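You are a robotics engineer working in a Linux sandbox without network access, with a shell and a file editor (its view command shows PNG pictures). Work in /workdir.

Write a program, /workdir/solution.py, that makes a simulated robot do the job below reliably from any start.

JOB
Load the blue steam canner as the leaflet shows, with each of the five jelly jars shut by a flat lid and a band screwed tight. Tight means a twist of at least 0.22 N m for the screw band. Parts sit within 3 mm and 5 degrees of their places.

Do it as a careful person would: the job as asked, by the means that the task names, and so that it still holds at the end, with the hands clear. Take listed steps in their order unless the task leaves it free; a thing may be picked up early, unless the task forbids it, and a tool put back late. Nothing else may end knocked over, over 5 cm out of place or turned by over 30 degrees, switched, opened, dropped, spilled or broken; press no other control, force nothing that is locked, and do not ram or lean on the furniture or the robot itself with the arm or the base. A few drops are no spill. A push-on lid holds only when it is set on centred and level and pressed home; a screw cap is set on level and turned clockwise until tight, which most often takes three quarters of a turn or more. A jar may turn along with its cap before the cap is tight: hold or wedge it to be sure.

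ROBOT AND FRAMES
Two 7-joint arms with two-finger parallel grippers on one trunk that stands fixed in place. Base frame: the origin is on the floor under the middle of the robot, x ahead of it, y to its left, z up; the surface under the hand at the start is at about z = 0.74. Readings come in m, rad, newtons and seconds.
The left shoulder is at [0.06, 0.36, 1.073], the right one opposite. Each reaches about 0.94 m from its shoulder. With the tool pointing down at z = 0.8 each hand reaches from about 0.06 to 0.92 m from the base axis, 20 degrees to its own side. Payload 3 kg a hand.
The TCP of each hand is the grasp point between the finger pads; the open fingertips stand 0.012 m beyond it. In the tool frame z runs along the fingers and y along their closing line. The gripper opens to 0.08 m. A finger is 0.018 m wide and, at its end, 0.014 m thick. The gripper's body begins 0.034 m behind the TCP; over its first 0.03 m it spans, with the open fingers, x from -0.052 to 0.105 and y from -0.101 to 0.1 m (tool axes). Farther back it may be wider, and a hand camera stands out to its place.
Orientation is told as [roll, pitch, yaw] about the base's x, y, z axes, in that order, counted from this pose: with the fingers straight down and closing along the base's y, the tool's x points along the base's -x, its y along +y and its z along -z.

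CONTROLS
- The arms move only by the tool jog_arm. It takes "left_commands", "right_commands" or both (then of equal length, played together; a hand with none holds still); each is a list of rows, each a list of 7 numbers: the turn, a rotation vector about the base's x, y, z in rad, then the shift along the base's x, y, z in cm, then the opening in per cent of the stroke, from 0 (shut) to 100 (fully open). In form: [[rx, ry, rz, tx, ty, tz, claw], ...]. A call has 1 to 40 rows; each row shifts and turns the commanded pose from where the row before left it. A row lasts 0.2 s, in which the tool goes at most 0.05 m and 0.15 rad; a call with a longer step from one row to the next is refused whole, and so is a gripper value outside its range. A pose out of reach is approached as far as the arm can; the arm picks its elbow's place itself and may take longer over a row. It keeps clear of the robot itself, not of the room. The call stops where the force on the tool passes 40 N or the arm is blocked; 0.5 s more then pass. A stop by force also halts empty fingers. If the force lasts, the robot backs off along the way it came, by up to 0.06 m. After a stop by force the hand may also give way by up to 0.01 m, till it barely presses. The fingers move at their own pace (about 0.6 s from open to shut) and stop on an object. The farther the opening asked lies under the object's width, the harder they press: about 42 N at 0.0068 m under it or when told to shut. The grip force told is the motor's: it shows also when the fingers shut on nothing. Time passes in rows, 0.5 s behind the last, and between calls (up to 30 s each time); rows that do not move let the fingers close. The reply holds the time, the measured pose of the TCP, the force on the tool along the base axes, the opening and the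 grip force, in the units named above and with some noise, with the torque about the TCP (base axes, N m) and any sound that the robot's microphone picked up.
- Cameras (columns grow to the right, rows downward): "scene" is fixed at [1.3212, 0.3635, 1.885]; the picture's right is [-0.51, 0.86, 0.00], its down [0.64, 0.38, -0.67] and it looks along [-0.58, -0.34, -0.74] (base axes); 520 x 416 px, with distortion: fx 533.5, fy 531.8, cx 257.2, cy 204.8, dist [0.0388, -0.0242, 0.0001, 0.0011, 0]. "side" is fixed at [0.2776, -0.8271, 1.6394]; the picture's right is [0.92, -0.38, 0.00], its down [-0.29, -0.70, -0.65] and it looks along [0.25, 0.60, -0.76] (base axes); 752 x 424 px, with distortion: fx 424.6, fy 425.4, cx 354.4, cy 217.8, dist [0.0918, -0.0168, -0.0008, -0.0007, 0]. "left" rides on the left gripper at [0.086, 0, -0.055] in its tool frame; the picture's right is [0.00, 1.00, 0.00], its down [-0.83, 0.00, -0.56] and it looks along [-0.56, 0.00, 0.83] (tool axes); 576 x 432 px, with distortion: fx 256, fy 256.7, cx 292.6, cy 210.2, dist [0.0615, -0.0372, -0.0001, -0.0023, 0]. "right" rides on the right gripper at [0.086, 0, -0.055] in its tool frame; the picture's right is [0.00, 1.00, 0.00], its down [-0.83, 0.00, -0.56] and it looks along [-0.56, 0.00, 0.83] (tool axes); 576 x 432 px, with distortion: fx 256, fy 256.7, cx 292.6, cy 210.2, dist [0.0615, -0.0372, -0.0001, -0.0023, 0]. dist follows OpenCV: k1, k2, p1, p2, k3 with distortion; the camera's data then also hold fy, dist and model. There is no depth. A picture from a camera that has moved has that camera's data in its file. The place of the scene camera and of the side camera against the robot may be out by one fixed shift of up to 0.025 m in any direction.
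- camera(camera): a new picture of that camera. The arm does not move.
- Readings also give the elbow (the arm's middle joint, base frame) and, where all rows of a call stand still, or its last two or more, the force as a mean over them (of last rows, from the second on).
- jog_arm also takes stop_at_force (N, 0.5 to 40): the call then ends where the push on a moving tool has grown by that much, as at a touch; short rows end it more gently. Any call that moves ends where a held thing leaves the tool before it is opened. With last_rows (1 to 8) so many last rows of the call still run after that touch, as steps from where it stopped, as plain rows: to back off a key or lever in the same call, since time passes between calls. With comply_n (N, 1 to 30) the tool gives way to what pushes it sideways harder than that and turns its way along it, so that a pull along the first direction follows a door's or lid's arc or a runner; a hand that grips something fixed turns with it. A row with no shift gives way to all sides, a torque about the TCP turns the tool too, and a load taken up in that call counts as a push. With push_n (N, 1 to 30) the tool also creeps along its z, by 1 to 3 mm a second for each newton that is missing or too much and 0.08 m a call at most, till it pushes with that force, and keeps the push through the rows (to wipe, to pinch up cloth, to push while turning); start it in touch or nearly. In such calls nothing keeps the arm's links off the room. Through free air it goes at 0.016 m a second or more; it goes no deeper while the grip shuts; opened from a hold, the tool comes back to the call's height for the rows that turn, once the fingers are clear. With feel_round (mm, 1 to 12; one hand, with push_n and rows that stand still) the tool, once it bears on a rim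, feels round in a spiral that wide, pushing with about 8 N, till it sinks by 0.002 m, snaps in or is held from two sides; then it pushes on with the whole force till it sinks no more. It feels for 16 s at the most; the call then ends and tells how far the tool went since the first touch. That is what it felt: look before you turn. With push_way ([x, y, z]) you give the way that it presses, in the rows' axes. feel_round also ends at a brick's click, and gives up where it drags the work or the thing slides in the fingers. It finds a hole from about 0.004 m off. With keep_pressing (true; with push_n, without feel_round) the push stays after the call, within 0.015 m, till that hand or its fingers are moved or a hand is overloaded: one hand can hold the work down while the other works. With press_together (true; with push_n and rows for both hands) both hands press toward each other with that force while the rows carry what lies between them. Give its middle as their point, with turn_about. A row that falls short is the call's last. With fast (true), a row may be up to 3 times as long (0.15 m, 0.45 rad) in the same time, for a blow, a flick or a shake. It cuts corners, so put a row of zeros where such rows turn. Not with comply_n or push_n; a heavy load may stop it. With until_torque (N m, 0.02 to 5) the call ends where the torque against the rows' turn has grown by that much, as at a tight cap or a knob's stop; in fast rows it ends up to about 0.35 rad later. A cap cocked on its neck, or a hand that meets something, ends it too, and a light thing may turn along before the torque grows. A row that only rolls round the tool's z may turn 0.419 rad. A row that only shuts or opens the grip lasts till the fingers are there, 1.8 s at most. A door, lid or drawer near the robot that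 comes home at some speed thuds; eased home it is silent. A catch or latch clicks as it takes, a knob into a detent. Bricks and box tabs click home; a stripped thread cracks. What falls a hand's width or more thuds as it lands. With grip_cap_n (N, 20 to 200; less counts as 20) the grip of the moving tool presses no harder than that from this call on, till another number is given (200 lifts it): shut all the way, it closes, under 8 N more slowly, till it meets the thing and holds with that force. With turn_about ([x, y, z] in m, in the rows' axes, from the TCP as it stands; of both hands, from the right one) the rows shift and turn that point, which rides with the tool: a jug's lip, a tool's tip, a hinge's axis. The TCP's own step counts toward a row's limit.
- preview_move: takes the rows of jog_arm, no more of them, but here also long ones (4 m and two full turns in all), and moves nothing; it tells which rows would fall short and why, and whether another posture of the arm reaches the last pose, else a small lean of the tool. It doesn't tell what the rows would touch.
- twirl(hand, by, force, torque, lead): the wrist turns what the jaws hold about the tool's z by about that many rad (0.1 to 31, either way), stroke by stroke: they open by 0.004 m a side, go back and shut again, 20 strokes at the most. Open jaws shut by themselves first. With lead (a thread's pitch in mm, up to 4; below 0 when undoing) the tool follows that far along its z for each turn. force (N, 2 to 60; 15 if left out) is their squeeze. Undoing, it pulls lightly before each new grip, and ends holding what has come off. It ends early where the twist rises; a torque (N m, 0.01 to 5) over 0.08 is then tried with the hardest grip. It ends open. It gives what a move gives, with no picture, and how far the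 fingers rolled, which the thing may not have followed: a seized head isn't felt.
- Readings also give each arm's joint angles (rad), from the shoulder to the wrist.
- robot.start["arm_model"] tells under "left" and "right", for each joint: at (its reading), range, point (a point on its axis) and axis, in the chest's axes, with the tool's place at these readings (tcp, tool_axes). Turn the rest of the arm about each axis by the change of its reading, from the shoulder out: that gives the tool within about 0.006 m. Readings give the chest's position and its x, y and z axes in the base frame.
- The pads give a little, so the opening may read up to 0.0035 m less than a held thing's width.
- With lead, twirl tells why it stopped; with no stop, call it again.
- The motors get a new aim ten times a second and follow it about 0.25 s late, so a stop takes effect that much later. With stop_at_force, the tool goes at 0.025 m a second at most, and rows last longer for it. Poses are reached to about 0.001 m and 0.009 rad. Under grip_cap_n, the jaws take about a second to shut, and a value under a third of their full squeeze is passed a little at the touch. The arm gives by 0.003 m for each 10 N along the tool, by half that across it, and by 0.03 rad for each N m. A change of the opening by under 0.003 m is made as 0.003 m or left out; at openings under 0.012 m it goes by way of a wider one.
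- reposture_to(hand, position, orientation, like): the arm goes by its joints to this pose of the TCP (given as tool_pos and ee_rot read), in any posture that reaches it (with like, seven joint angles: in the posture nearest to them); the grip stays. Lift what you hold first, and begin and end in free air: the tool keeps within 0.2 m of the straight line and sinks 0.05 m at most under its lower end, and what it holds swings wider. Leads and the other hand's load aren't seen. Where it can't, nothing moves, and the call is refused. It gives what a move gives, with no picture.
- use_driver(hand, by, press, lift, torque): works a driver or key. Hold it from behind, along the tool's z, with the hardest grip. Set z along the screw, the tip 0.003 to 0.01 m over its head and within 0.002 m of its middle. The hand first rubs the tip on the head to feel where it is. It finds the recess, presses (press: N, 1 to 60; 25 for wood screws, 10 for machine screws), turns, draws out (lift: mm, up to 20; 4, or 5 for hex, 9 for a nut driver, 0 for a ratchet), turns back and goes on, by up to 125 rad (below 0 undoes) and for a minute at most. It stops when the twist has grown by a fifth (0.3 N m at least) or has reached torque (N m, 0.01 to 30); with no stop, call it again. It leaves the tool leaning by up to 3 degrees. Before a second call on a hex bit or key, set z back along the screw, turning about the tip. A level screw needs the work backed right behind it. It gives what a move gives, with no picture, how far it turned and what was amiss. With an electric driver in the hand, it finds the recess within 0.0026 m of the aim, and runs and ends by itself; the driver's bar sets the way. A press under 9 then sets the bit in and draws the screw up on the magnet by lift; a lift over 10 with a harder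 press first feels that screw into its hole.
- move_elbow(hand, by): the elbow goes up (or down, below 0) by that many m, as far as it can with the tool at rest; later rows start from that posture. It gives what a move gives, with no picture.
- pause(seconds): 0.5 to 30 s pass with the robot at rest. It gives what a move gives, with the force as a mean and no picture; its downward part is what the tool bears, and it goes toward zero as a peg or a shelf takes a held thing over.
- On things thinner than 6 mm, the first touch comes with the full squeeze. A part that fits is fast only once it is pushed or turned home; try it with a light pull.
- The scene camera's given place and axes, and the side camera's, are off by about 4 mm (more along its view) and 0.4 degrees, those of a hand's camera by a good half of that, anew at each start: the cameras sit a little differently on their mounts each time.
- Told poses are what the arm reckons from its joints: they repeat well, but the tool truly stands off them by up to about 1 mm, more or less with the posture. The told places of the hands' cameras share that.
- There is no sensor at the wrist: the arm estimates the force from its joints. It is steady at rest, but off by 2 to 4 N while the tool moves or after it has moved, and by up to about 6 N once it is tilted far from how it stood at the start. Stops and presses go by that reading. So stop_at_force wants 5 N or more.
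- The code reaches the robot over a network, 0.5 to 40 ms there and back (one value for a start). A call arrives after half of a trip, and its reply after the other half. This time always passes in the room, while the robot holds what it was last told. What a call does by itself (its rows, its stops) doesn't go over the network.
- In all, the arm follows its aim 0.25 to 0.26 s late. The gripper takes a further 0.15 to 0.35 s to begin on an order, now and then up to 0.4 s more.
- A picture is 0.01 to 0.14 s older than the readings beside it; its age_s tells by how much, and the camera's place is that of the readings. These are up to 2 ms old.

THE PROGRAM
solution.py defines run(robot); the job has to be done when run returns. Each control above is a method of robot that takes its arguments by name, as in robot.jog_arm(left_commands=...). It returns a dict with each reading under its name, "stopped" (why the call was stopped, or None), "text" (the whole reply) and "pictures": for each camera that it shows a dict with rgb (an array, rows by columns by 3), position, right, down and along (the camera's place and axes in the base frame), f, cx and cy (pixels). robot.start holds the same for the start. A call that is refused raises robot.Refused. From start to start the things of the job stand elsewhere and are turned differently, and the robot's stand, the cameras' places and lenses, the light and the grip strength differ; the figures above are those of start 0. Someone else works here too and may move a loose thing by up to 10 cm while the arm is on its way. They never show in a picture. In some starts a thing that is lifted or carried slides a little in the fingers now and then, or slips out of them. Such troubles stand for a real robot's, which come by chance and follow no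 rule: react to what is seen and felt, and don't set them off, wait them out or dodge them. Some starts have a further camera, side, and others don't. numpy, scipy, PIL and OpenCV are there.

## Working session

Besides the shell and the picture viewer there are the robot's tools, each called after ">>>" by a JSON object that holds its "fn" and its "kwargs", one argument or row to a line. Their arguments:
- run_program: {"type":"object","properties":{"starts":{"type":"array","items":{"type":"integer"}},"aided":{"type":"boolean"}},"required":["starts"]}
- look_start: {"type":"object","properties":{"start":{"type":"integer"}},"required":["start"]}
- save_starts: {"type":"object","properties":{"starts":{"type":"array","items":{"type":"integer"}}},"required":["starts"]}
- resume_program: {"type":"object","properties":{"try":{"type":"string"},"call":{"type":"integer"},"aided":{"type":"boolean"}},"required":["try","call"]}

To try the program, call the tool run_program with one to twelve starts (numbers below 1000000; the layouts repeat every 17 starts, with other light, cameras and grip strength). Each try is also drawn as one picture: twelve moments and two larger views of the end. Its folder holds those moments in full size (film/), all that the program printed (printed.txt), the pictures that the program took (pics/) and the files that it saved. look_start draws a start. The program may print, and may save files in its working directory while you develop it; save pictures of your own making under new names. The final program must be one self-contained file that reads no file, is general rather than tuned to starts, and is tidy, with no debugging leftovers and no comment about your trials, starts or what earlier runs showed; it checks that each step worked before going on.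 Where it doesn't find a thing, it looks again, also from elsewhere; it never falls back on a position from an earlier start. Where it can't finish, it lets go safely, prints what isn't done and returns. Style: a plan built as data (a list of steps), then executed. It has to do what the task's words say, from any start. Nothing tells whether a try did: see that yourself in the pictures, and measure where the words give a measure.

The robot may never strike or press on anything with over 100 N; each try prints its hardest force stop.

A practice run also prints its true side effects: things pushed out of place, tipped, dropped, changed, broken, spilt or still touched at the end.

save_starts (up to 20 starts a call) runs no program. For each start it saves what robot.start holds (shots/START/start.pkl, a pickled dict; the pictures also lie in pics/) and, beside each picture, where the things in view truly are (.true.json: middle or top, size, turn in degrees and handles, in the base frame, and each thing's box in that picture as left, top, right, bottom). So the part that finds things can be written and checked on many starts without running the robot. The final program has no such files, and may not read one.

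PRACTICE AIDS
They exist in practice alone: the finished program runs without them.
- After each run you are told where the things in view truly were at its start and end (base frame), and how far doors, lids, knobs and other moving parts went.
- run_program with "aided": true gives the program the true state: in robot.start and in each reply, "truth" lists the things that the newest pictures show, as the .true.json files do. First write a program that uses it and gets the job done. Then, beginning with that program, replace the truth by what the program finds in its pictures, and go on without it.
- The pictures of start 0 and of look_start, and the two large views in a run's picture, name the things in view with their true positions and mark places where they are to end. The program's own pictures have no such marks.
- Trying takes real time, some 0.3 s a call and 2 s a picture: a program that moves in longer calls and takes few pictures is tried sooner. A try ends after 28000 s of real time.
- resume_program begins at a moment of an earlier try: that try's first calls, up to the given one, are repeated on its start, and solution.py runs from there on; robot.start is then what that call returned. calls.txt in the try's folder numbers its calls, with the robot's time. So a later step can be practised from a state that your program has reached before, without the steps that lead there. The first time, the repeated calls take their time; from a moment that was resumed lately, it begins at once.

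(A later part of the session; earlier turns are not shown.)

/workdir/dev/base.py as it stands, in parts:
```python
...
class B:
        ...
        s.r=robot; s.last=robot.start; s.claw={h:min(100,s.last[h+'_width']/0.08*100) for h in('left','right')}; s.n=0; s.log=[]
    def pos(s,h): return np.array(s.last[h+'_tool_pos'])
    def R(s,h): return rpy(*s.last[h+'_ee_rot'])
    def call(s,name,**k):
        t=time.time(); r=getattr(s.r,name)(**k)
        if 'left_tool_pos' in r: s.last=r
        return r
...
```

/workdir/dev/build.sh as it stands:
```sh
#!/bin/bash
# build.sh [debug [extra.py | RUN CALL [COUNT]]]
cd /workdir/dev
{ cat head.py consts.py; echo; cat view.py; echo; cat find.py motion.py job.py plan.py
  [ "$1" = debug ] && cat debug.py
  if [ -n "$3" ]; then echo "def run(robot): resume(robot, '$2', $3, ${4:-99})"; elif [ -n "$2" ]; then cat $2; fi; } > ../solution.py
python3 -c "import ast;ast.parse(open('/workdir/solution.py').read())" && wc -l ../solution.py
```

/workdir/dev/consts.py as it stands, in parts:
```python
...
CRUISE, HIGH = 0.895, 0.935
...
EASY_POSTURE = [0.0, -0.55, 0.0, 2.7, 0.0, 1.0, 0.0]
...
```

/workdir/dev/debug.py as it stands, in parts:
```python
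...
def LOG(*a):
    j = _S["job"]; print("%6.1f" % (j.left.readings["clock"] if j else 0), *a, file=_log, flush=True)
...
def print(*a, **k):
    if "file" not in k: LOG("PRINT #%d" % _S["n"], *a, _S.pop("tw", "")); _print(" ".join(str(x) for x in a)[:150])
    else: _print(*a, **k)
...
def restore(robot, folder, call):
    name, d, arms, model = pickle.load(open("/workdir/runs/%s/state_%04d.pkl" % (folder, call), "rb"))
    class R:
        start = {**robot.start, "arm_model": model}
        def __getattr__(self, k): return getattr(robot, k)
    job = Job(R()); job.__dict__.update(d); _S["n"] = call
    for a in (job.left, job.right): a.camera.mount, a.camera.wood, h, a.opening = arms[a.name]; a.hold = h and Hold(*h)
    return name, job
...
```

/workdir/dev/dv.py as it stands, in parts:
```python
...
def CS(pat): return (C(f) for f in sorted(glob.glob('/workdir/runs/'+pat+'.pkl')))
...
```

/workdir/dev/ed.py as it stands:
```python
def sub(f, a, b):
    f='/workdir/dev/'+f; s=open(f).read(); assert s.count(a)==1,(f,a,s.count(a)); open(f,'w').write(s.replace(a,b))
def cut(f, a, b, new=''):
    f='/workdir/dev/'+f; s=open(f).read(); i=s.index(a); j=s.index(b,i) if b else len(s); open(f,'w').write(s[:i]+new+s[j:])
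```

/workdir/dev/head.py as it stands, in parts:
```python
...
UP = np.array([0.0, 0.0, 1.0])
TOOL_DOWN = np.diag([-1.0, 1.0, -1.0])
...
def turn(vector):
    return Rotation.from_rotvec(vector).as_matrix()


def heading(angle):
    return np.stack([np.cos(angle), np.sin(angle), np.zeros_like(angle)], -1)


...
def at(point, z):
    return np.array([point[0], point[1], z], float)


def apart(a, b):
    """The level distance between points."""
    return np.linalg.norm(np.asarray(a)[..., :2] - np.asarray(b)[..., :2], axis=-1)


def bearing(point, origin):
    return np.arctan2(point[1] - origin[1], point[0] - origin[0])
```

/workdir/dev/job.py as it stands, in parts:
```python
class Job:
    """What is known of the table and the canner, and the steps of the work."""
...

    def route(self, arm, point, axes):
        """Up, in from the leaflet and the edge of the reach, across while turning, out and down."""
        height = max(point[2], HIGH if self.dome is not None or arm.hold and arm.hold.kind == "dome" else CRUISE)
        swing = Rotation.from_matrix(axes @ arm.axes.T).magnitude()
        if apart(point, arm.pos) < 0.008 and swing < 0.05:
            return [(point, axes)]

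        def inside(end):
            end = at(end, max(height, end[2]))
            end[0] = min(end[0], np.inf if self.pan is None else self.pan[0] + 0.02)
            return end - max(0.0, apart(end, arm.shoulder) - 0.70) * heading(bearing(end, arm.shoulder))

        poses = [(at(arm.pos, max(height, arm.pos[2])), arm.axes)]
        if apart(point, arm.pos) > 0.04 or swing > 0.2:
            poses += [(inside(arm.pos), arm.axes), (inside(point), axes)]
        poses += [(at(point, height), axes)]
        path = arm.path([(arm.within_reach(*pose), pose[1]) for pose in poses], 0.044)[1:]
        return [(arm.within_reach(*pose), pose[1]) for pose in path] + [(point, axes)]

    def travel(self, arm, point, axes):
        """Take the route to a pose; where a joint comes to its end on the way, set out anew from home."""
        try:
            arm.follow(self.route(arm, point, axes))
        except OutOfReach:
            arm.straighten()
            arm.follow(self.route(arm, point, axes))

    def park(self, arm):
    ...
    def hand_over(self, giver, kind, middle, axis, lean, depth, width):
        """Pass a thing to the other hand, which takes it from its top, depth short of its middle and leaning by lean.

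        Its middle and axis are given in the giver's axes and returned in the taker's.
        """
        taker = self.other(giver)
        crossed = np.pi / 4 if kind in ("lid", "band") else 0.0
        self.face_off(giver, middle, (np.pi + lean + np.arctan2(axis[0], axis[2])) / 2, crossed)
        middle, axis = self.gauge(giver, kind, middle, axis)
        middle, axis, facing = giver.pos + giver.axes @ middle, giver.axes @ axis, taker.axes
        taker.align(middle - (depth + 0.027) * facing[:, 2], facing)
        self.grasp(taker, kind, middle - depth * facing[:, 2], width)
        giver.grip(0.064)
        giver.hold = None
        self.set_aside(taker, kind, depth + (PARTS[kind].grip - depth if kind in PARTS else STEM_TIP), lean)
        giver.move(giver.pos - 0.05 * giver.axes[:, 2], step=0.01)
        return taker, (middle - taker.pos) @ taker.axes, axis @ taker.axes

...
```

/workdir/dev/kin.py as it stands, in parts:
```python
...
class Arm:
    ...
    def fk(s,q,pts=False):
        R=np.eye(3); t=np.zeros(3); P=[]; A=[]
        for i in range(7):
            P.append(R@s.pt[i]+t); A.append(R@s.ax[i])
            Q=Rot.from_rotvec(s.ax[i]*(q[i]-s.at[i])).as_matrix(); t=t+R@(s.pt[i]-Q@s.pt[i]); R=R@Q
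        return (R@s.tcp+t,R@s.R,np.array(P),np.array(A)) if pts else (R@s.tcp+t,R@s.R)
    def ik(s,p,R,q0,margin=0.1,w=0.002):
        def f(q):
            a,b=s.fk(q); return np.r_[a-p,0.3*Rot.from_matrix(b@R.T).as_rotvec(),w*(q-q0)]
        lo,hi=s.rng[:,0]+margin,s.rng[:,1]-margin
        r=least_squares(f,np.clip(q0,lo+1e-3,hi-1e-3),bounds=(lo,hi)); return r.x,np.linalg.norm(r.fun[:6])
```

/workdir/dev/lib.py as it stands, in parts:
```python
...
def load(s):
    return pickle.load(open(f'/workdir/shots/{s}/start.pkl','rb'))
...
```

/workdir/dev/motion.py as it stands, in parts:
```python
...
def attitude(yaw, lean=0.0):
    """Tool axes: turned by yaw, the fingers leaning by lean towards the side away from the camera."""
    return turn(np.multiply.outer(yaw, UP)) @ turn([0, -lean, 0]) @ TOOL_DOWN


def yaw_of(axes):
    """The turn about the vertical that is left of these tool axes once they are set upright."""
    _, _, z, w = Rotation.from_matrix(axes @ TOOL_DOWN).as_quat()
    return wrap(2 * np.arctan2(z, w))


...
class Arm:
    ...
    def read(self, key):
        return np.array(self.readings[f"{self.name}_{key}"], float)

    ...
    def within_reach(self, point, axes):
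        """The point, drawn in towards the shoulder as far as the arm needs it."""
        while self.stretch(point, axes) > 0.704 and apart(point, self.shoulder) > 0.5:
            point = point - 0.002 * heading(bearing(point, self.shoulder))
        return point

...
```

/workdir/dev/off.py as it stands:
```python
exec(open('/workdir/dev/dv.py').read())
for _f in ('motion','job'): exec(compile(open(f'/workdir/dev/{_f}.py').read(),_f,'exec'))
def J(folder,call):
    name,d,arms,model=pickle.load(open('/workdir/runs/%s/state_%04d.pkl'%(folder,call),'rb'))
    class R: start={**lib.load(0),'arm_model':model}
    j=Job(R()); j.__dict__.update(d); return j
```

>>> {"fn": "resume_program", "kwargs": {
  "try": "021_start16",
  "call": 153,
  "aided": true
}}

```text
start 16: the program crashed; ended at 493 s after 120 calls; force stops 0; side effects: jc flat is still touched; picture: runs/030_start16/film.png
truly, at the start (base frame, m): canner pan middle [0.583, -0.022, 0.759], turned -88.0 degrees; jar rack middle [0.653, -0.452, 0.771], turned 178.0 degrees; small jelly jar middle [0.539, 0.27, 0.769], turned 28.0 degrees; flat sealing lid middle [0.401, -0.131, 0.76], turned -89.0 degrees; small jelly jar middle [0.411, 0.297, 0.769], turned -147.0 degrees; flat sealing lid middle [0.402, -0.194, 0.76], turned -89.0 degrees; small jelly jar middle [0.407, 0.165, 0.769], turned -88.0 degrees; flat sealing lid middle [0.404, -0.257, 0.76], turned -89.0 degrees; small jelly jar middle [0.395, -0.022, 0.769], turned 62.0 degrees; flat sealing lid middle [0.405, -0.32, 0.76], turned -89.0 degrees; small jelly jar middle [0.639, 0.156, 0.769], turned -93.0 degrees; flat sealing lid middle [0.406, -0.383, 0.76], turned -89.0 degrees; glass canner dome middle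 [0.717, 0.355, 0.787], turned -15.0 degrees; dial thermometer middle [0.739, -0.298, 0.763], turned -176.0 degrees; screw band middle [0.495, -0.18, 0.746], turned -90.0 degrees; screw band middle [0.512, -0.248, 0.746], turned -90.0 degrees
truly, at the end (base frame, m): canner pan middle [0.583, -0.022, 0.759], turned -88.0 degrees; jar rack middle [0.584, -0.021, 0.775], turned -140.0 degrees; small jelly jar middle [0.588, -0.082, 0.784], turned -13.0 degrees; flat sealing lid middle [0.398, 0.113, 0.941], turned -128.0 degrees; small jelly jar middle [0.643, -0.036, 0.784], turned -159.0 degrees; flat sealing lid middle [0.402, -0.194, 0.76], turned -89.0 degrees; small jelly jar middle [0.546, 0.024, 0.784], turned -64.0 degrees; flat sealing lid middle [0.404, -0.257, 0.76], turned -89.0 degrees; small jelly jar middle [0.53, -0.043, 0.784], turned 123.0 degrees; flat sealing lid middle [0.405, -0.32, 0.76], turned -89.0 degrees; small jelly jar middle [0.616, 0.03, 0.784], turned -142.0 degrees; flat sealing lid middle [0.406, -0.383, 0.76], turned -89.0 degrees; glass canner dome middle [0.717, 0.355, 0.787], turned -15.0 degrees; dial thermometer middle [0.739, -0.298, 0.763], turned -176.0 degrees; screw band middle [0.495, -0.18, 0.746], turned -90.0 degrees; screw band middle [0.512, -0.248, 0.746], turned -90.0 degrees
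lid 1 on its jar: dropped
lid 1 on its jar: the lid had fallen over and is stood up again
lid 1 on its jar: it found no way there; nothing moved
lid 1 on its jar: it found no way there; nothing moved
lid 1 on its jar: it found no way there; nothing moved
lid 1 on its jar: it found no way there; nothing moved
lid 1 on its jar: it found no way there; nothing moved
lid 1 on its jar: it found no way there; nothing moved
Traceback (most recent call last):
  File "solution.py", line 626, in travel
    arm.follow(self.route(arm, point, axes))
    ~~~~~~~~~~^^^^^^^^^^^^^^^^^^^^^^^^^^^^^^
  File "solution.py", line 547, in follow
    raise OutOfReach(f"the {self.name} arm doesn't reach there")
<run_path>.OutOfReach: the left arm doesn't reach there

During handling of the above exception, another exception occurred:

Traceback (most recent call last):
  File "solution.py", line 1443, in run
    job.let_go()
    ~~~~~~~~~~^^
  File "solution.py", line 878, in let_go
    self.travel(arm, arm.within_reach(arm.hold.origin + 0.08 * UP, arm.hold.axes), arm.hold.axes)
    ~~~~~~~~~~~^^^^^^^^^^^^^^^^^^^^^^^^^^^^^^^^^^^^^^^^^^^^^^^^^^^^^^^^^^^^^^^^^^^^^^^^^^^^^^^^^^
  File "solution.py", line 628, in travel
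    arm.straighten()
    ~~~~~~~~~~~~~~^^
  File "solution.py", line 568, in straighten
    self.call("reposture_to", hand=self.name, position=list(self.home), orientation=[0, 0, 0], like=EASY_POSTURE)
    ~~~~~~~~~^^^^^^^^^^^^^^^^^^^^^^^^^^^^^^^^^^^^^^^^^^^^^^^^^^^^^^^^^^^^^^^^^^^^^^^^^^^^^^^^^^^^^^^^^^^^^^^^^^^^
  File "solution.py", line 1324, in __call
    r = _call(self, control, **k); _S["n"] += 1
  File "solution.py", line 493, in call
    reply = getattr(self.robot, control)(**arguments)
Refused: it found no way there; nothing moved
```

```bash
cd /workdir/dev && grep -e STEP -e DROPPED -e PRINT -e find_body -e gauge -e "passed its" -e Error ../runs/030_start16/log.txt | sed -e 's/  */ /g' | cut -c1-200
```

```text
 267.5 STEP #153 lid 1 on its jar
 348.7 DROPPED lid [([0.402, -0.131, 0.76], 180), ([0.402, -0.194, 0.76], 0), ([0.404, -0.257, 0.76], 0), ([0.405, -0.32, 0.76], 0), ([0.406, -0.383, 0.76], 0)]
 348.7 PRINT #187 lid 1 on its jar: dropped 
 414.5 #220 find_body lid 0.42 [ 0.4016 -0.1315 0.7582] tilt 178.2 true [0.402, -0.131, 0.76] tilt 180
 447.8 #232 gauge [ 0.0004 -0. 0.0087] [ 0.0313 -0.0033 0.9995] -> [0.0002 0.0009 0.0077] [-0.0102 0.0364 0.9993] [ 0.4134 -0.0017 1.0012] tilt 86.9 true [0.414, -0.002, 1.001] tilt 89
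 456.9 PRINT #238 lid 1 on its jar: the lid had fallen over and is stood up again 
 468.0 PRINT #242 lid 1 on its jar: it found no way there; nothing moved 
 472.1 PRINT #246 lid 1 on its jar: it found no way there; nothing moved 
 476.2 PRINT #250 lid 1 on its jar: it found no way there; nothing moved 
 480.2 PRINT #254 lid 1 on its jar: it found no way there; nothing moved 
 484.3 PRINT #258 lid 1 on its jar: it found no way there; nothing moved 
 488.4 PRINT #262 lid 1 on its jar: it found no way there; nothing moved 
```

```bash
cd /workdir/dev && ./lg 030_start16 232 246 260; python3 - <<'EOF'
exec(open('/workdir/dev/dv.py').read())
for p,v in CS('030_start16/*gauge'): s=p['state']; print(s['left_joint angles'],s['right_joint angles'])
for p,v in list(CS('022_start10/*gauge'))[:1]+list(CS('021_start12/*gauge'))[:1]: s=p['state']; print(s['left_joint angles'],s['right_joint angles'])
m=lib.load(0)['arm_model']; print(m['left']['range'], m['right']['range'])
EOF
cat kin.py
```

```text
 447.8 #232 gauge [ 0.0004 -0. 0.0087] [ 0.0313 -0.0033 0.9995] -> [0.0002 0.0009 0.0077] [-0.0102 0.0364 0.9993] [ 0.4134 -0.0017 1.0012] tilt 86.9 true [0.414, -0.002, 1.001] tilt 89
 453.9 #236 grasp [left lid [0.4134 0.0068 1.0011] 0.0440] -> at [0.4132 0.0065 1.0014] w 0.0439 true [0.414, -0.002] z0.968 yaw -179 tilt 89
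 455.0 #237 set_aside [left lid 0.0105 0.0000] -> [[0.4036 0.135 0.7505] A(-2.27,-0.00)]
 456.9 PRINT #238 lid 1 on its jar: the lid had fallen over and is stood up again 
 467.1 #241 left [0.405 0.1038 0.922 ] ['left hand out of reach, approached as far as the arm can: row 12 (row 12: joint 1, 5 at its end (1 is at the shoulder); short by 0.013 m and 0.14 rad)']
 468.0 #242 left [0.4049 0.1048 0.9448] ['left hand out of reach, approached as far as the arm can: row 2 (row 2: joint 5, 6 at its end (1 is at the shoulder); short by 0.023 m and 0.0 rad)']
 468.0 PRINT #242 lid 1 on its jar: it found no way there; nothing moved 
 471.4 #245 left [0.4036 0.1064 0.9412] ['left hand out of reach, approached as far as the arm can: row 3 (row 3: joint 1, 5, 6 at its end (1 is at the shoulder); short by 0.015 m and 0.122 rad)']
 472.1 #246 left [0.4032 0.1062 0.9442] ['left hand out of reach, approached as far as the arm can: row 1 (row 1: joint 1, 5, 6 at its end (1 is at the shoulder); short by 0.021 m and 0.0 rad)']
 472.1 PRINT #246 lid 1 on its jar: it found no way there; nothing moved 
[2.103, -1.487, -1.95, 2.299, -2.485, -0.456, -0.115] [0.63, 0.066, -0.211, 2.613, 1.962, 1.419, -1.923]
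[2.103, -1.487, -1.95, 2.299, -2.485, -0.456, -0.115] [0.63, 0.066, -0.211, 2.613, 1.962, 1.419, -1.923]
[-0.15, 0.077, 0.387, 2.597, 1.775, 1.442, -3.473] [0.565, 0.108, -0.18, 2.545, 1.932, 1.407, -1.89]
[2.105, -1.175, -1.669, 2.253, 0.374, 0.401, -1.803] [0.496, 0.311, -0.208, 2.105, 1.665, 1.241, -2.374]
[[-2.86234, 2.86234], [-1.72788, 1.72788], [-2.86234, 2.86234], [0.10472, 3.03687], [-2.86234, 2.86234], [-0.57596, 3.12414], [-3.64774, 2.07694]] [[-2.86234, 2.86234], [-1.72788, 1.72788], [-2.86234, 2.86234], [0.10472, 3.03687], [-2.86234, 2.86234], [-0.57596, 3.12414], [-3.64774, 2.07694]]
import numpy as np
from scipy.spatial.transform import Rotation as Rot
from scipy.optimize import least_squares
class Arm:
    def __init__(s,st,h):
        m=st['arm_model'][h]; s.at=np.array(m['at']); s.rng=np.array(m['range']); s.pt=np.array(m['point'])+st['chest position']; s.ax=np.array(m['axis']); s.ax/=np.linalg.norm(s.ax,axis=1)[:,None]
        s.tcp=np.array(m['tcp'])+st['chest position']; s.R=np.array(m['tool_axes']).T
    def fk(s,q,pts=False):
        R=np.eye(3); t=np.zeros(3); P=[]; A=[]
        for i in range(7):
            P.append(R@s.pt[i]+t); A.append(R@s.ax[i])
            Q=Rot.from_rotvec(s.ax[i]*(q[i]-s.at[i])).as_matrix(); t=t+R@(s.pt[i]-Q@s.pt[i]); R=R@Q
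        return (R@s.tcp+t,R@s.R,np.array(P),np.array(A)) if pts else (R@s.tcp+t,R@s.R)
    def ik(s,p,R,q0,margin=0.1,w=0.002):
        def f(q):
            a,b=s.fk(q); return np.r_[a-p,0.3*Rot.from_matrix(b@R.T).as_rotvec(),w*(q-q0)]
        lo,hi=s.rng[:,0]+margin,s.rng[:,1]-margin
        r=least_squares(f,np.clip(q0,lo+1e-3,hi-1e-3),bounds=(lo,hi)); return r.x,np.linalg.norm(r.fun[:6])
```

```bash
cd /workdir/dev && cat > x5.py <<'EOF'
def run(robot):
    name, job = restore(robot, "021_start16", 153); arm = job.left; arm.opening = 0
    def T(tag, control, **k):
        try: r = arm.call(control, hand="left", **k); LOG(tag, "ok", arm.read("joint angles"), arm.pos, arm.read("elbow")); return True
        except robot.Refused as e: LOG(tag, "refused", str(e)[:100])
    LOG(arm.read("joint angles"), arm.pos, arm.read("elbow"))
    for p in ([0.42, 0.42, 1.2], [0.55, 0.3, 1.1], [0.7, 0.3, 1.1], [0.3, 0.55, 1.05]):
        if T(p, "reposture_to", position=p, orientation=[0, 0, 0], like=EASY_POSTURE): break
    T("any", "reposture_to", position=[0.42, 0.42, 1.05], orientation=[0, 0, 0])
    T("like", "reposture_to", position=[0.42, 0.42, 1.05], orientation=[0, 0, 0], like=EASY_POSTURE)
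    T("elbow", "move_elbow", by=0.3)
    T("like", "reposture_to", position=[0.42, 0.42, 1.05], orientation=[0, 0, 0], like=EASY_POSTURE)
EOF
./build.sh debug x5.py
```

```text
1423 ../solution.py
```

>>> {"fn": "resume_program", "kwargs": {
  "try": "030_start16",
  "call": 242,
  "aided": true
}}

```text
start 16: the program ran to its end; ended at 469 s after 8 calls; force stops 0; side effects: jc flat is still touched; picture: runs/031_start16/film.png
truly, at the start (base frame, m): canner pan middle [0.583, -0.022, 0.759], turned -88.0 degrees; jar rack middle [0.653, -0.452, 0.771], turned 178.0 degrees; small jelly jar middle [0.539, 0.27, 0.769], turned 28.0 degrees; flat sealing lid middle [0.401, -0.131, 0.76], turned -89.0 degrees; small jelly jar middle [0.411, 0.297, 0.769], turned -147.0 degrees; flat sealing lid middle [0.402, -0.194, 0.76], turned -89.0 degrees; small jelly jar middle [0.407, 0.165, 0.769], turned -88.0 degrees; flat sealing lid middle [0.404, -0.257, 0.76], turned -89.0 degrees; small jelly jar middle [0.395, -0.022, 0.769], turned 62.0 degrees; flat sealing lid middle [0.405, -0.32, 0.76], turned -89.0 degrees; small jelly jar middle [0.639, 0.156, 0.769], turned -93.0 degrees; flat sealing lid middle [0.406, -0.383, 0.76], turned -89.0 degrees; glass canner dome middle [0.717, 0.355, 0.787], turned -15.0 degrees; dial thermometer middle [0.739, -0.298, 0.763], turned -176.0 degrees; screw band middle [0.495, -0.18, 0.746], turned -90.0 degrees; screw band middle [0.512, -0.248, 0.746], turned -90.0 degrees
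truly, at the end (base frame, m): canner pan middle [0.583, -0.022, 0.759], turned -88.0 degrees; jar rack middle [0.584, -0.021, 0.775], turned -140.0 degrees; small jelly jar middle [0.588, -0.082, 0.784], turned -13.0 degrees; flat sealing lid middle [0.406, 0.102, 0.936], turned -130.0 degrees; small jelly jar middle [0.643, -0.036, 0.784], turned -159.0 degrees; flat sealing lid middle [0.402, -0.194, 0.76], turned -89.0 degrees; small jelly jar middle [0.546, 0.024, 0.784], turned -64.0 degrees; flat sealing lid middle [0.404, -0.257, 0.76], turned -89.0 degrees; small jelly jar middle [0.53, -0.043, 0.784], turned 123.0 degrees; flat sealing lid middle [0.405, -0.32, 0.76], turned -89.0 degrees; small jelly jar middle [0.616, 0.03, 0.784], turned -142.0 degrees; flat sealing lid middle [0.406, -0.383, 0.76], turned -89.0 degrees; glass canner dome middle [0.717, 0.355, 0.787], turned -15.0 degrees; dial thermometer middle [0.739, -0.298, 0.763], turned -176.0 degrees; screw band middle [0.495, -0.18, 0.746], turned -90.0 degrees; screw band middle [0.512, -0.248, 0.746], turned -90.0 degrees
```

```bash
cd /workdir/dev && grep -v "#" ../runs/031_start16/log.txt | sed 's/  */ /g' | cut -c1-200
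```

```text
 468.0 [ 2.782 -0.274 -2.316 2.196 -2.85 -0.571 1.051] [0.4049 0.1047 0.9448] [0.2119 0.3521 1.3621]
 468.0 [0.42, 0.42, 1.2] refused it found no way there; nothing moved
 468.0 [0.55, 0.3, 1.1] refused it found no way there; nothing moved
 468.0 [0.7, 0.3, 1.1] refused it found no way there; nothing moved
 468.0 [0.3, 0.55, 1.05] refused it found no way there; nothing moved
 468.0 any refused it found no way there; nothing moved
 468.0 like refused it found no way there; nothing moved
 468.9 elbow ok [ 2.784 -0.274 -2.316 2.196 -2.85 -0.571 1.051] [0.405 0.1046 0.9447] [0.2119 0.3521 1.3621]
 468.9 like refused it found no way there; nothing moved
```

```bash
cd /workdir/dev && cat > /tmp/e8.py <<'EOF'
exec(open('/workdir/dev/ed.py').read())
sub('job.py','crossed = np.pi / 4 if','crossed = -np.pi / 4 if')
cut('job.py','    def route(','    def travel(','''    def route(self, arm, point, axes):
        """Up, in from the leaflet and the edge of the reach, across while turning, out and down.

        The hand is laid level or set upright on its own side, where it doesn't come in line with the forearm.
        """
        height = max(point[2], HIGH if self.dome is not None or arm.hold and arm.hold.kind == "dome" else CRUISE)
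        swing = Rotation.from_matrix(axes @ arm.axes.T).magnitude()
        if apart(point, arm.pos) < 0.008 and swing < 0.05:
            return [(point, axes)]

        def inside(end, end_axes):
            """The poses that lead from an end of the route to where the hand crosses the table."""
            if end_axes[2, 2] > -0.5:
                lobby = np.array([end[0], arm.side * 0.36, max(end[2], 1.0)])
                return [(lobby, end_axes), (lobby, attitude(yaw_of(end_axes)))]
            end = at(end, max(height, end[2]))
            end[0] = min(end[0], np.inf if self.pan is None else self.pan[0] + 0.02)
            return [(end - max(0.0, apart(end, arm.shoulder) - 0.70) * heading(bearing(end, arm.shoulder)), end_axes)]

        poses = [(at(arm.pos, max(height, arm.pos[2])), arm.axes)]
        if apart(point, arm.pos) > 0.04 or swing > 0.2:
            poses += inside(arm.pos, arm.axes) + inside(point, axes)[::-1]
        poses += [(at(point, height), axes)]
        path = arm.path([(arm.within_reach(*pose), pose[1]) for pose in poses], 0.044)[1:]
        return [(arm.within_reach(*pose), pose[1]) for pose in path] + [(point, axes)]

''')
EOF
cp job.py job_v3.py; python3 /tmp/e8.py; cat > t28.py <<'EOF'
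exec(open('/workdir/dev/off.py').read())
import kin
j=J('021_start16',153); st=lib.load(0)
ns={**globals()}; exec(compile(open('/workdir/dev/job_v3.py').read(),'o','exec'),ns); old=ns['Job'].route
def track(K,q,path):
    Q=[]
    for p,R in path:
        for _ in range(6):
            a,b,P,A=K.fk(q,True); Jm=np.r_[np.cross(A,a-P).T,0.3*A.T]; e=np.r_[p-a,0.3*Rotation.from_matrix(R@b.T).as_rotvec()]
            q=q+Jm.T@np.linalg.solve(Jm@Jm.T+1e-5*np.eye(6),e)
        Q.append(q)
    return np.array(Q)
def put(arm,p,R): arm.readings[arm.name+'_tool_pos']=p; arm.readings[arm.name+'_ee_rot']=Rotation.from_matrix(R@TOOL_DOWN).as_euler('xyz')
for arm in (j.left,j.right):
  K=kin.Arm(st,arm.name)
  for px in (0.583,0.81):
    j.pan=np.array([px,0,.74])
    for tag,lean,roll,z in (('flat',1.57,-.785,1.),('meter',1.35,0,1.),('tight',1.57,0,.93),('jar',.785,0,.895)):
      out=''
      for route in (old,Job.route):
        put(arm,arm.home,attitude(0)); q,_=K.ik(arm.home,attitude(0),np.array(EASY_POSTURE))
        R=attitude(-arm.side*np.pi/2,lean)@turn(roll*UP); p=np.array([px-.17,0,z])-.09*R[:,2]
        Q=track(K,q,route(j,arm,p,R)+[(p+.085*R[:,2],R)]); 
        out+=' | min j6 %.2f margin %.2f end %s'%(Q[:,5].min(),np.minimum(Q-K.rng[:,0],K.rng[:,1]-Q).min(),Q[-1].round(1))
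      print(arm.name[0],px,tag,out)
EOF
python3 t28.py
```

```text
l 0.583 flat  | min j6 0.42 margin 0.09 end [ 2.1 -1.1 -1.6  2.6  1.6  0.4 -2.1] | min j6 0.88 margin 0.26 end [ 1.3  0.1 -0.9  2.6  2.   1.4 -1.9]
l 0.583 meter  | min j6 -0.11 margin -0.03 end [ 2.1 -1.4 -1.6  2.7  0.2 -0.1 -1.7] | min j6 0.81 margin 0.26 end [ 1.9 -0.2 -1.4  2.6  1.8  0.9 -2.6]
l 0.583 tight  | min j6 -0.28 margin -0.10 end [ 2.  -1.8 -2.   2.7 -0.2 -0.  -1.8] | min j6 0.55 margin 0.26 end [ 2.2 -1.1 -1.8  2.5  1.6  0.6 -3. ]
l 0.583 jar  | min j6 -0.04 margin 0.09 end [ 2.4 -0.7 -1.7  2.6  0.9 -0.  -1.9] | min j6 -0.04 margin 0.09 end [ 2.4 -0.7 -1.7  2.6  0.9 -0.  -1.9]
l 0.81 flat  | min j6 0.62 margin 0.34 end [ 0.7  0.6 -0.5  1.9  1.9  1.6 -1.6] | min j6 0.91 margin 0.37 end [ 0.   0.6  0.3  1.9  1.7  1.3 -1.7]
l 0.81 meter  | min j6 0.22 margin 0.27 end [ 2.5 -0.9 -1.9  1.9  0.9  0.6 -2.1] | min j6 0.95 margin 0.37 end [ 0.2  0.5  0.2  1.9  1.6  1.1 -2.3]
l 0.81 tight  | min j6 -0.14 margin 0.13 end [ 2.4 -1.6 -1.8  1.9  0.3  0.4 -2. ] | min j6 0.91 margin 0.37 end [ 0.1  0.7  0.2  1.8  1.7  1.3 -2.6]
l 0.81 jar  | min j6 0.43 margin 0.34 end [ 0.6  0.6 -0.2  1.8  1.3  0.8 -2.1] | min j6 0.43 margin 0.34 end [ 0.6  0.6 -0.2  1.8  1.3  0.8 -2.1]
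r 0.583 flat  | min j6 -0.98 margin -0.40 end [ 2.5 -1.  -2.2  2.4 -1.6 -0.8 -0.8] | min j6 0.03 margin 0.18 end [ 2.1 -1.5 -1.6  2.6  1.1  0.  -3.5]
r 0.583 meter  | min j6 -0.11 margin -0.03 end [ 2.1 -1.4 -1.6  2.7  0.2 -0.1 -1.7] | min j6 0.81 margin 0.26 end [ 1.9 -0.2 -1.4  2.6  1.8  0.9 -2.6]
r 0.583 tight  | min j6 -0.28 margin -0.10 end [ 2.  -1.8 -2.   2.7 -0.2 -0.  -1.8] | min j6 0.55 margin 0.26 end [ 2.2 -1.1 -1.8  2.5  1.6  0.6 -3. ]
r 0.583 jar  | min j6 -0.04 margin 0.09 end [ 2.4 -0.7 -1.7  2.6  0.9 -0.  -1.9] | min j6 -0.04 margin 0.09 end [ 2.4 -0.7 -1.7  2.6  0.9 -0.  -1.9]
r 0.81 flat  | min j6 -0.44 margin -0.39 end [ 2.3 -2.1 -1.5  1.9 -0.8  0.6 -1.9] | min j6 0.91 margin 0.37 end [ 0.1  0.5  0.2  1.9  1.7  1.3 -3.2]
r 0.81 meter  | min j6 0.22 margin 0.27 end [ 2.5 -0.9 -1.9  1.9  0.9  0.6 -2.1] | min j6 0.95 margin 0.37 end [ 0.2  0.5  0.2  1.9  1.6  1.1 -2.3]
r 0.81 tight  | min j6 -0.14 margin 0.13 end [ 2.4 -1.6 -1.8  1.9  0.3  0.4 -2. ] | min j6 0.91 margin 0.37 end [ 0.1  0.7  0.2  1.8  1.7  1.3 -2.6]
r 0.81 jar  | min j6 0.43 margin 0.34 end [ 0.6  0.6 -0.2  1.8  1.3  0.8 -2.1] | min j6 0.43 margin 0.34 end [ 0.6  0.6 -0.2  1.8  1.3  0.8 -2.1]
```

```bash
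cd /workdir/dev; wc -l *.py; cat head.py consts.py motion.py
```

```text
     1 armdata.py
    68 base.py
    72 consts.py
   116 debug.py
    74 dv.py
     4 ed.py
    79 exp10.py
   220 find.py
   210 find_v2.py
    13 fits.py
    43 head.py
   676 job.py
   520 job_v1.py
   581 job_v2.py
   669 job_v3.py
    18 kin.py
    53 lib.py
   150 motion.py
   131 motion_old.py
     6 off.py
    47 plan.py
    40 t1.py
    12 t10.py
    11 t11.py
    36 t12.py
    14 t13.py
     9 t14.py
     7 t15.py
    12 t16.py
     6 t17.py
    10 t18.py
     2 t19.py
    23 t2.py
    16 t20.py
     7 t21.py
    13 t22.py
    10 t23.py
     5 t24.py
     9 t25.py
    12 t26.py
    12 t27.py
    25 t28.py
    10 t3.py
    30 t4.py
    13 t5.py
    12 t6.py
    15 t7.py
    15 t8.py
    14 t9.py
    92 view.py
    33 x1.py
    10 x2.py
     9 x2band.py
    10 x2jar.py
    28 x3.py
    32 x4.py
    12 x5.py
    32 xdrop.py
  4409 total
import itertools
from collections import namedtuple

import cv2
import numpy as np
from scipy import ndimage
from scipy.optimize import least_squares
from scipy.spatial.transform import Rotation

TABLE = 0.74
UP = np.array([0.0, 0.0, 1.0])
TOOL_DOWN = np.diag([-1.0, 1.0, -1.0])


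def unit(v):
    v = np.asarray(v, float)
    return v / np.linalg.norm(v, axis=-1, keepdims=True)


def turn(vector):
    return Rotation.from_rotvec(vector).as_matrix()


def heading(angle):
    return np.stack([np.cos(angle), np.sin(angle), np.zeros_like(angle)], -1)


def wrap(angle):
    return (angle + np.pi) % (2 * np.pi) - np.pi


def at(point, z):
    return np.array([point[0], point[1], z], float)


def apart(a, b):
    """The level distance between points."""
    return np.linalg.norm(np.asarray(a)[..., :2] - np.asarray(b)[..., :2], axis=-1)


def bearing(point, origin):
    return np.arctan2(point[1] - origin[1], point[0] - origin[0])


# A finger from its tip to its root: z in the tool's axes, then its inner and outer face from the jaw's opening.
FINGER = [(0.012, -0.001, 0.015), (-0.010, 0.0, 0.018), (-0.030, 0.006, 0.030), (-0.045, 0.0, 0.036)]
POCKET_RADIUS, HOLE_RADIUS, PLATE = 0.060, 0.016, 0.011
DIAL_RADIUS, DIAL_HALF, STEM_RADIUS, STEM_TIP = 0.0196, 0.005, 0.003, 0.042
RAIL, KNOB_TOP = 0.758, 0.094
CRUISE, HIGH = 0.895, 0.935
PROBES = np.array([(0, 0, 0), (1, 0, 0), (-1, 0, 0), (0, 1, 0), (0, -1, 0), (2, 0, 0), (-2, 0, 0)])
MIDDLE = np.array([0.7, 0.0, TABLE])
YAWS = np.radians(np.arange(-180, 180, 6))
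EASY_POSTURE = [0.0, -0.55, 0.0, 2.7, 0.0, 1.0, 0.0]

# How a round thing looks: its edges as circles (radius, height over its foot) and how well they must fit,
# then a circle on it, its colour there and the share of the circle that must show it.
Look = namedtuple("Look", "circles fit probe colour share")
LOOKS = {
    "pan": Look([(0.110, 0.0375), (0.1045, 0.0375), (0.0963, 0.026)], 0.12, (0.106, 0.035), "blue", 0.1),
    "rack": Look([(0.0936, 0.011), (0.011, 0.060)], 0.2, (0.080, 0.011), "metal", 0.3),
    "knob": Look([(0.011, 0.060)], 0.25, (0.006, 0.060), "black", 0.3),
    "jar": Look([(0.0193, 0.058), (0.0222, 0.058), (0.0193, 0.051)], 0.22, (0.014, 0.055), "jelly", 0.25),
    "lid": Look([(0.023, 0.003), (0.023, 0.0028), (0.0186, 0.003)], 0.3, (0.012, 0.002), "metal", 0.5),
    "band": Look([(0.0182, 0.013), (0.0258, 0.013)], 0.25, (0.022, 0.013), "gold", 0.4),
    "shut jar": Look([(0.0182, 0.061), (0.0258, 0.061)], 0.25, (0.022, 0.061), "gold", 0.4),
    "dial": Look([(0.0191, 0.1045)], 0.25, (0.01, 0.1045), "metal", 0.0),
    "dome": Look([(0.018, 0.094), (0.0053, 0.094), (0.018, 0.080)], 0.25, (0.012, 0.094), "black", 0.0),
    "block": Look([(0.0036, 0.027)], 0.1, (0.0, 0.027), "spot", 0.0),
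}

# A thing that may lie anyhow, about its middle and along its axis: half its height, its rims (radius, level and how
# much of them shows from the far end), its wall (radius, from, to), coloured rings (radius, level, colour), the ways
# in which it rests (tilt of the axis, height of the middle) and how well it must fit.
Body = namedtuple("Body", "half rims wall patches rests fit")
BODIES = {
    "thermometer": Body(0.005, [(0.0191, 0.005, 0.5), (0.0196, -0.005, 0.5)], (0.003, -0.042, -0.007),
                        [(0.0157, 0.0, "metal")], [(3.14, 0.005), (1.13, 0.02), (0.26, 0.0406)], 0.165),
    "jar": Body(0.029, [(0.0193, 0.022, 0.5), (0.0222, 0.029, 0.5), (0.0235, -0.025, 0.5)], (0.0235, -0.025, 0.011),
                [(0.012, 0.0, "jelly")], [(0, 0.029), (1.57, 0.0255), (3.14, 0.029)], 0.12),
    "lid": Body(0.002, [(0.023, 0.001, 0.5), (0.023, -0.001, 0.5), (0.0186, 0.001, 0), (0.0186, -0.001, 0)],
                (0.023, -0.001, 0.001), [(0.021, 0.001, "metal"), (0.021, -0.001, "jelly")],
                [(0, 0.002), (0, 0.01), (0, 0.02), (0.2, 0.006), (0.45, 0.013), (0.45, 0.019)], 0.33),
    "band": Body(0.0065, [(0.0258, 0.0065, 0.5), (0.0182, 0.0065, 1), (0.0258, -0.0065, 0.5), (0.0235, -0.0065, 0)],
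                 (0.0258, -0.0065, 0.0065), [(0.0245, 0.0, "gold")],
                 [(0, 0.0065), (3.14, 0.0065), (0, 0.0145), (0.3, 0.013), (2.84, 0.013), (1.57, 0.0258)], 0.25),
}

# How a part is handled: how many there are, the height of the grip over its foot, its width there, the jaws'
# opening round it, how far the hand may lean, and the height of its foot when it sits in the canner.
Part = namedtuple("Part", "count grip width opening lean seat")
PARTS = {
    "rack": Part(1, 0.056, 0.0215, 0.040, 0.55, 0.744),
    "jar": Part(5, 0.045, 0.051, 0.064, 0.45, 0.755),
    "lid": Part(5, 0.0105, 0.044, 0.058, 0.0, 0.8115),
    "band": Part(5, 0.015, 0.050, 0.062, 0.0, 0.8076),
    "dome": Part(1, 0.087, 0.0355, 0.056, 0.55, 0.768),
}

# What is seen of a jar in each of its states: the kind of look and the height of that look's foot.
TOPS = {"jar": ("jar", 0.755), "lid": ("lid", 0.8115), "band": ("shut jar", 0.755), "tight": ("shut jar", 0.755)}

# The room that a thing takes, as rings round its foot: inner radius, outer radius, height.
SHAPES = {
    "pan": [(0.095, 0.111, 0.038)],
    "rack": [(-1, 0.094, 0.024), (-1, 0.011, 0.062)],
    "jar": [(-1, 0.026, 0.061)],
    "lid": [(-1, 0.023, 0.003)],
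    "band": [(-1, 0.026, 0.013)],
    "dome": [(-1, 0.103, 0.055), (-1, 0.085, 0.068), (-1, 0.05, 0.076), (-1, 0.018, 0.094)],
    "block": [(-1, 0.034, 0.027)],
    "rail": [(-1, 0.012, 0.0), (-1, 0.031, -0.010)],
    "meter": [(-1, 0.032, 0.040), (-1, 0.02, 0.0505)],
    "bump": [(-1, 0.0, 0.003)],
}


class Trouble(Exception):
    """A step went wrong and has to be looked at again."""


class OutOfReach(Trouble):
    """An arm fell short of a pose."""


def require(condition, trouble):
    if not condition:
        raise Trouble(trouble)


def attitude(yaw, lean=0.0):
    """Tool axes: turned by yaw, the fingers leaning by lean towards the side away from the camera."""
    return turn(np.multiply.outer(yaw, UP)) @ turn([0, -lean, 0]) @ TOOL_DOWN


def yaw_of(axes):
    """The turn about the vertical that is left of these tool axes once they are set upright."""
    _, _, z, w = Rotation.from_matrix(axes @ TOOL_DOWN).as_quat()
    return wrap(2 * np.arctan2(z, w))


def upright_lean(axis):
    """The hand's lean at which an axis, given in the tool's axes, points up."""
    return np.arctan2(-axis[0], -axis[2])


def hand_outline(opening):
    """Points on the fingers and the gripper's body, in the tool's axes."""
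    z, inner, outer = np.array(FINGER[2::-1]).T
    fingers = [(x, side * (opening / 2 + np.interp(level, z, face)), level) for level in np.linspace(z[0], z[-1], 7)
               for face in (inner, outer) for x in (-0.009, 0.0, 0.009) for side in (-1, 1)]
    body = level_grid([0, 0, -0.034], (0.03, 0.1), 0.02).reshape(-1, 3)
    mount = level_grid([0.027, 0, -0.034], (0.08, 0.03), 0.02).reshape(-1, 3)
    return np.concatenate([fingers, body, mount, mount[:4] - 0.04 * UP, mount[-4:] - 0.04 * UP])


# What a hand holds: its kind, how far under the grip its foot hangs, and the hand's pose for putting it back.
Hold = namedtuple("Hold", "kind drop origin axes")


class Arm:
    """One arm with its gripper and camera. Both arms share the robot's newest readings."""

    def __init__(self, robot, readings, name):
        self.robot, self.readings, self.name = robot, readings, name
        self.side = 1.0 if name == "left" else -1.0
        self.home = np.array([0.42, self.side * 0.42, 1.05])
        self.shoulder = np.add(readings["arm_model"][name]["point"][0], readings["chest position"])
        self.camera, self.hold, self.opening = Camera(), None, self.width

    def read(self, key):
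        return np.array(self.readings[f"{self.name}_{key}"], float)

    pos = property(lambda self: self.read("tool_pos"))
    width = property(lambda self: float(self.read("width")))
    axes = property(lambda self: Rotation.from_euler("xyz", self.read("ee_rot")).as_matrix() @ TOOL_DOWN)

    def call(self, control, **arguments):
        reply = getattr(self.robot, control)(**arguments)
        self.readings.update(reply)
        return reply

    def easy_yaw(self, point):
        """The yaw at which the last joint is in the middle of its range."""
        return bearing(point, self.shoulder) - self.side * np.pi / 4

    def stretch(self, point, axes):
        """The distance from the shoulder to the wrist."""
        fingers = axes[..., 2]
        flange = point - 0.207 * fingers - self.shoulder
        along = (flange * fingers).sum(-1, keepdims=True)
        return np.hypot(along[..., 0], np.linalg.norm(flange - along * fingers, axis=-1) - 0.088)

    def within_reach(self, point, axes):
        """The point, drawn in towards the shoulder as far as the arm needs it."""
        while self.stretch(point, axes) > 0.704 and apart(point, self.shoulder) > 0.5:
            point = point - 0.002 * heading(bearing(point, self.shoulder))
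        return point

    def row(self, spin=(0, 0, 0), shift=(0, 0, 0)):
        return [*map(float, spin), *(100 * float(value) for value in shift), min(100.0, self.opening / 0.0008)]

    def path(self, poses, step):
        """The hand's pose, then poses at most a row apart through the given ones, within the last joint's range."""
        path = [(self.pos, self.axes)]
        for pose in poses:
            ends = path[-1], pose
            yaws = [self.easy_yaw(point) + wrap(yaw_of(axes) - self.easy_yaw(point)) for point, axes in ends]
            first, last = (turn(-yaw * UP) @ axes for yaw, (_, axes) in zip(yaws, ends))
            tip, way = Rotation.from_matrix(last @ first.T).as_rotvec(), ends[1][0] - ends[0][0]
            count = int(max(np.linalg.norm(way) / step, np.hypot(yaws[1] - yaws[0], np.linalg.norm(tip)) / 0.139)) + 1
            path += [(ends[0][0] + share * way, turn(np.interp(share, (0, 1), yaws) * UP) @ turn(share * tip) @ first)
                     for share in np.arange(1, count + 1) / count]
        return path

    def rows(self, poses, step):
        path = self.path(poses, step)
        return [self.row(Rotation.from_matrix(b[1] @ a[1].T).as_rotvec(), b[0] - a[0]) for a, b in zip(path, path[1:])]

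    def jog(self, rows, **options):
        """Play the rows until they are stopped or fall short; returns the last reply."""
        for first in range(0, len(rows), 40):
            reply = self.call("jog_arm", **{f"{self.name}_commands": rows[first:first + 40]}, **options)
            if reply["stopped"] or "out of reach" in reply["text"]:
                break
        return reply

    def follow(self, poses, step=0.045):
        """Go through these poses in free air and come to rest."""
        reply = self.jog(self.rows(poses, step) + [self.row()] * 2)
        require(not reply["stopped"], f"the {self.name} arm was {reply['stopped']}")
        if "out of reach" in reply["text"]:
            raise OutOfReach(f"the {self.name} arm doesn't reach there")

    def move(self, point, axes=None, step=0.045):
        self.follow([(point, self.axes if axes is None else axes)], step)

    def align(self, point, axes):
        """Go to a pose, then take out what the arm fell short by."""
        self.move(point, axes)
        if np.linalg.norm(self.pos - point) > 0.0003:
            self.move(point, axes)
        require(np.linalg.norm(self.pos - point) < 0.003, f"the {self.name} arm doesn't reach there")

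    def creep(self, point, step=0.005, force=7):
        """Go slowly towards a point until something is touched; returns the way that is left."""
        self.jog(self.rows([(point, self.axes)], step), stop_at_force=force)
        return np.linalg.norm(self.pos - point)

    def straighten(self):
        """Go home by the joints, to a posture with the fingers down and the elbow up."""
        if self.pos[2] < 0.97:
            self.jog(self.rows([(self.within_reach(at(self.pos, 0.99), self.axes), self.axes)], 0.03))
        self.call("reposture_to", hand=self.name, position=list(self.home), orientation=[0, 0, 0], like=EASY_POSTURE)

    def grip(self, opening):
        self.opening = opening
        self.jog([self.row()])

    def holds(self, width):
        return abs(self.width - width) < 0.004

    def look(self):
        picture = self.call("camera", camera=self.name)["pictures"][self.name]
        return View(picture, self.camera, self.pos, self.axes, self.width)
```

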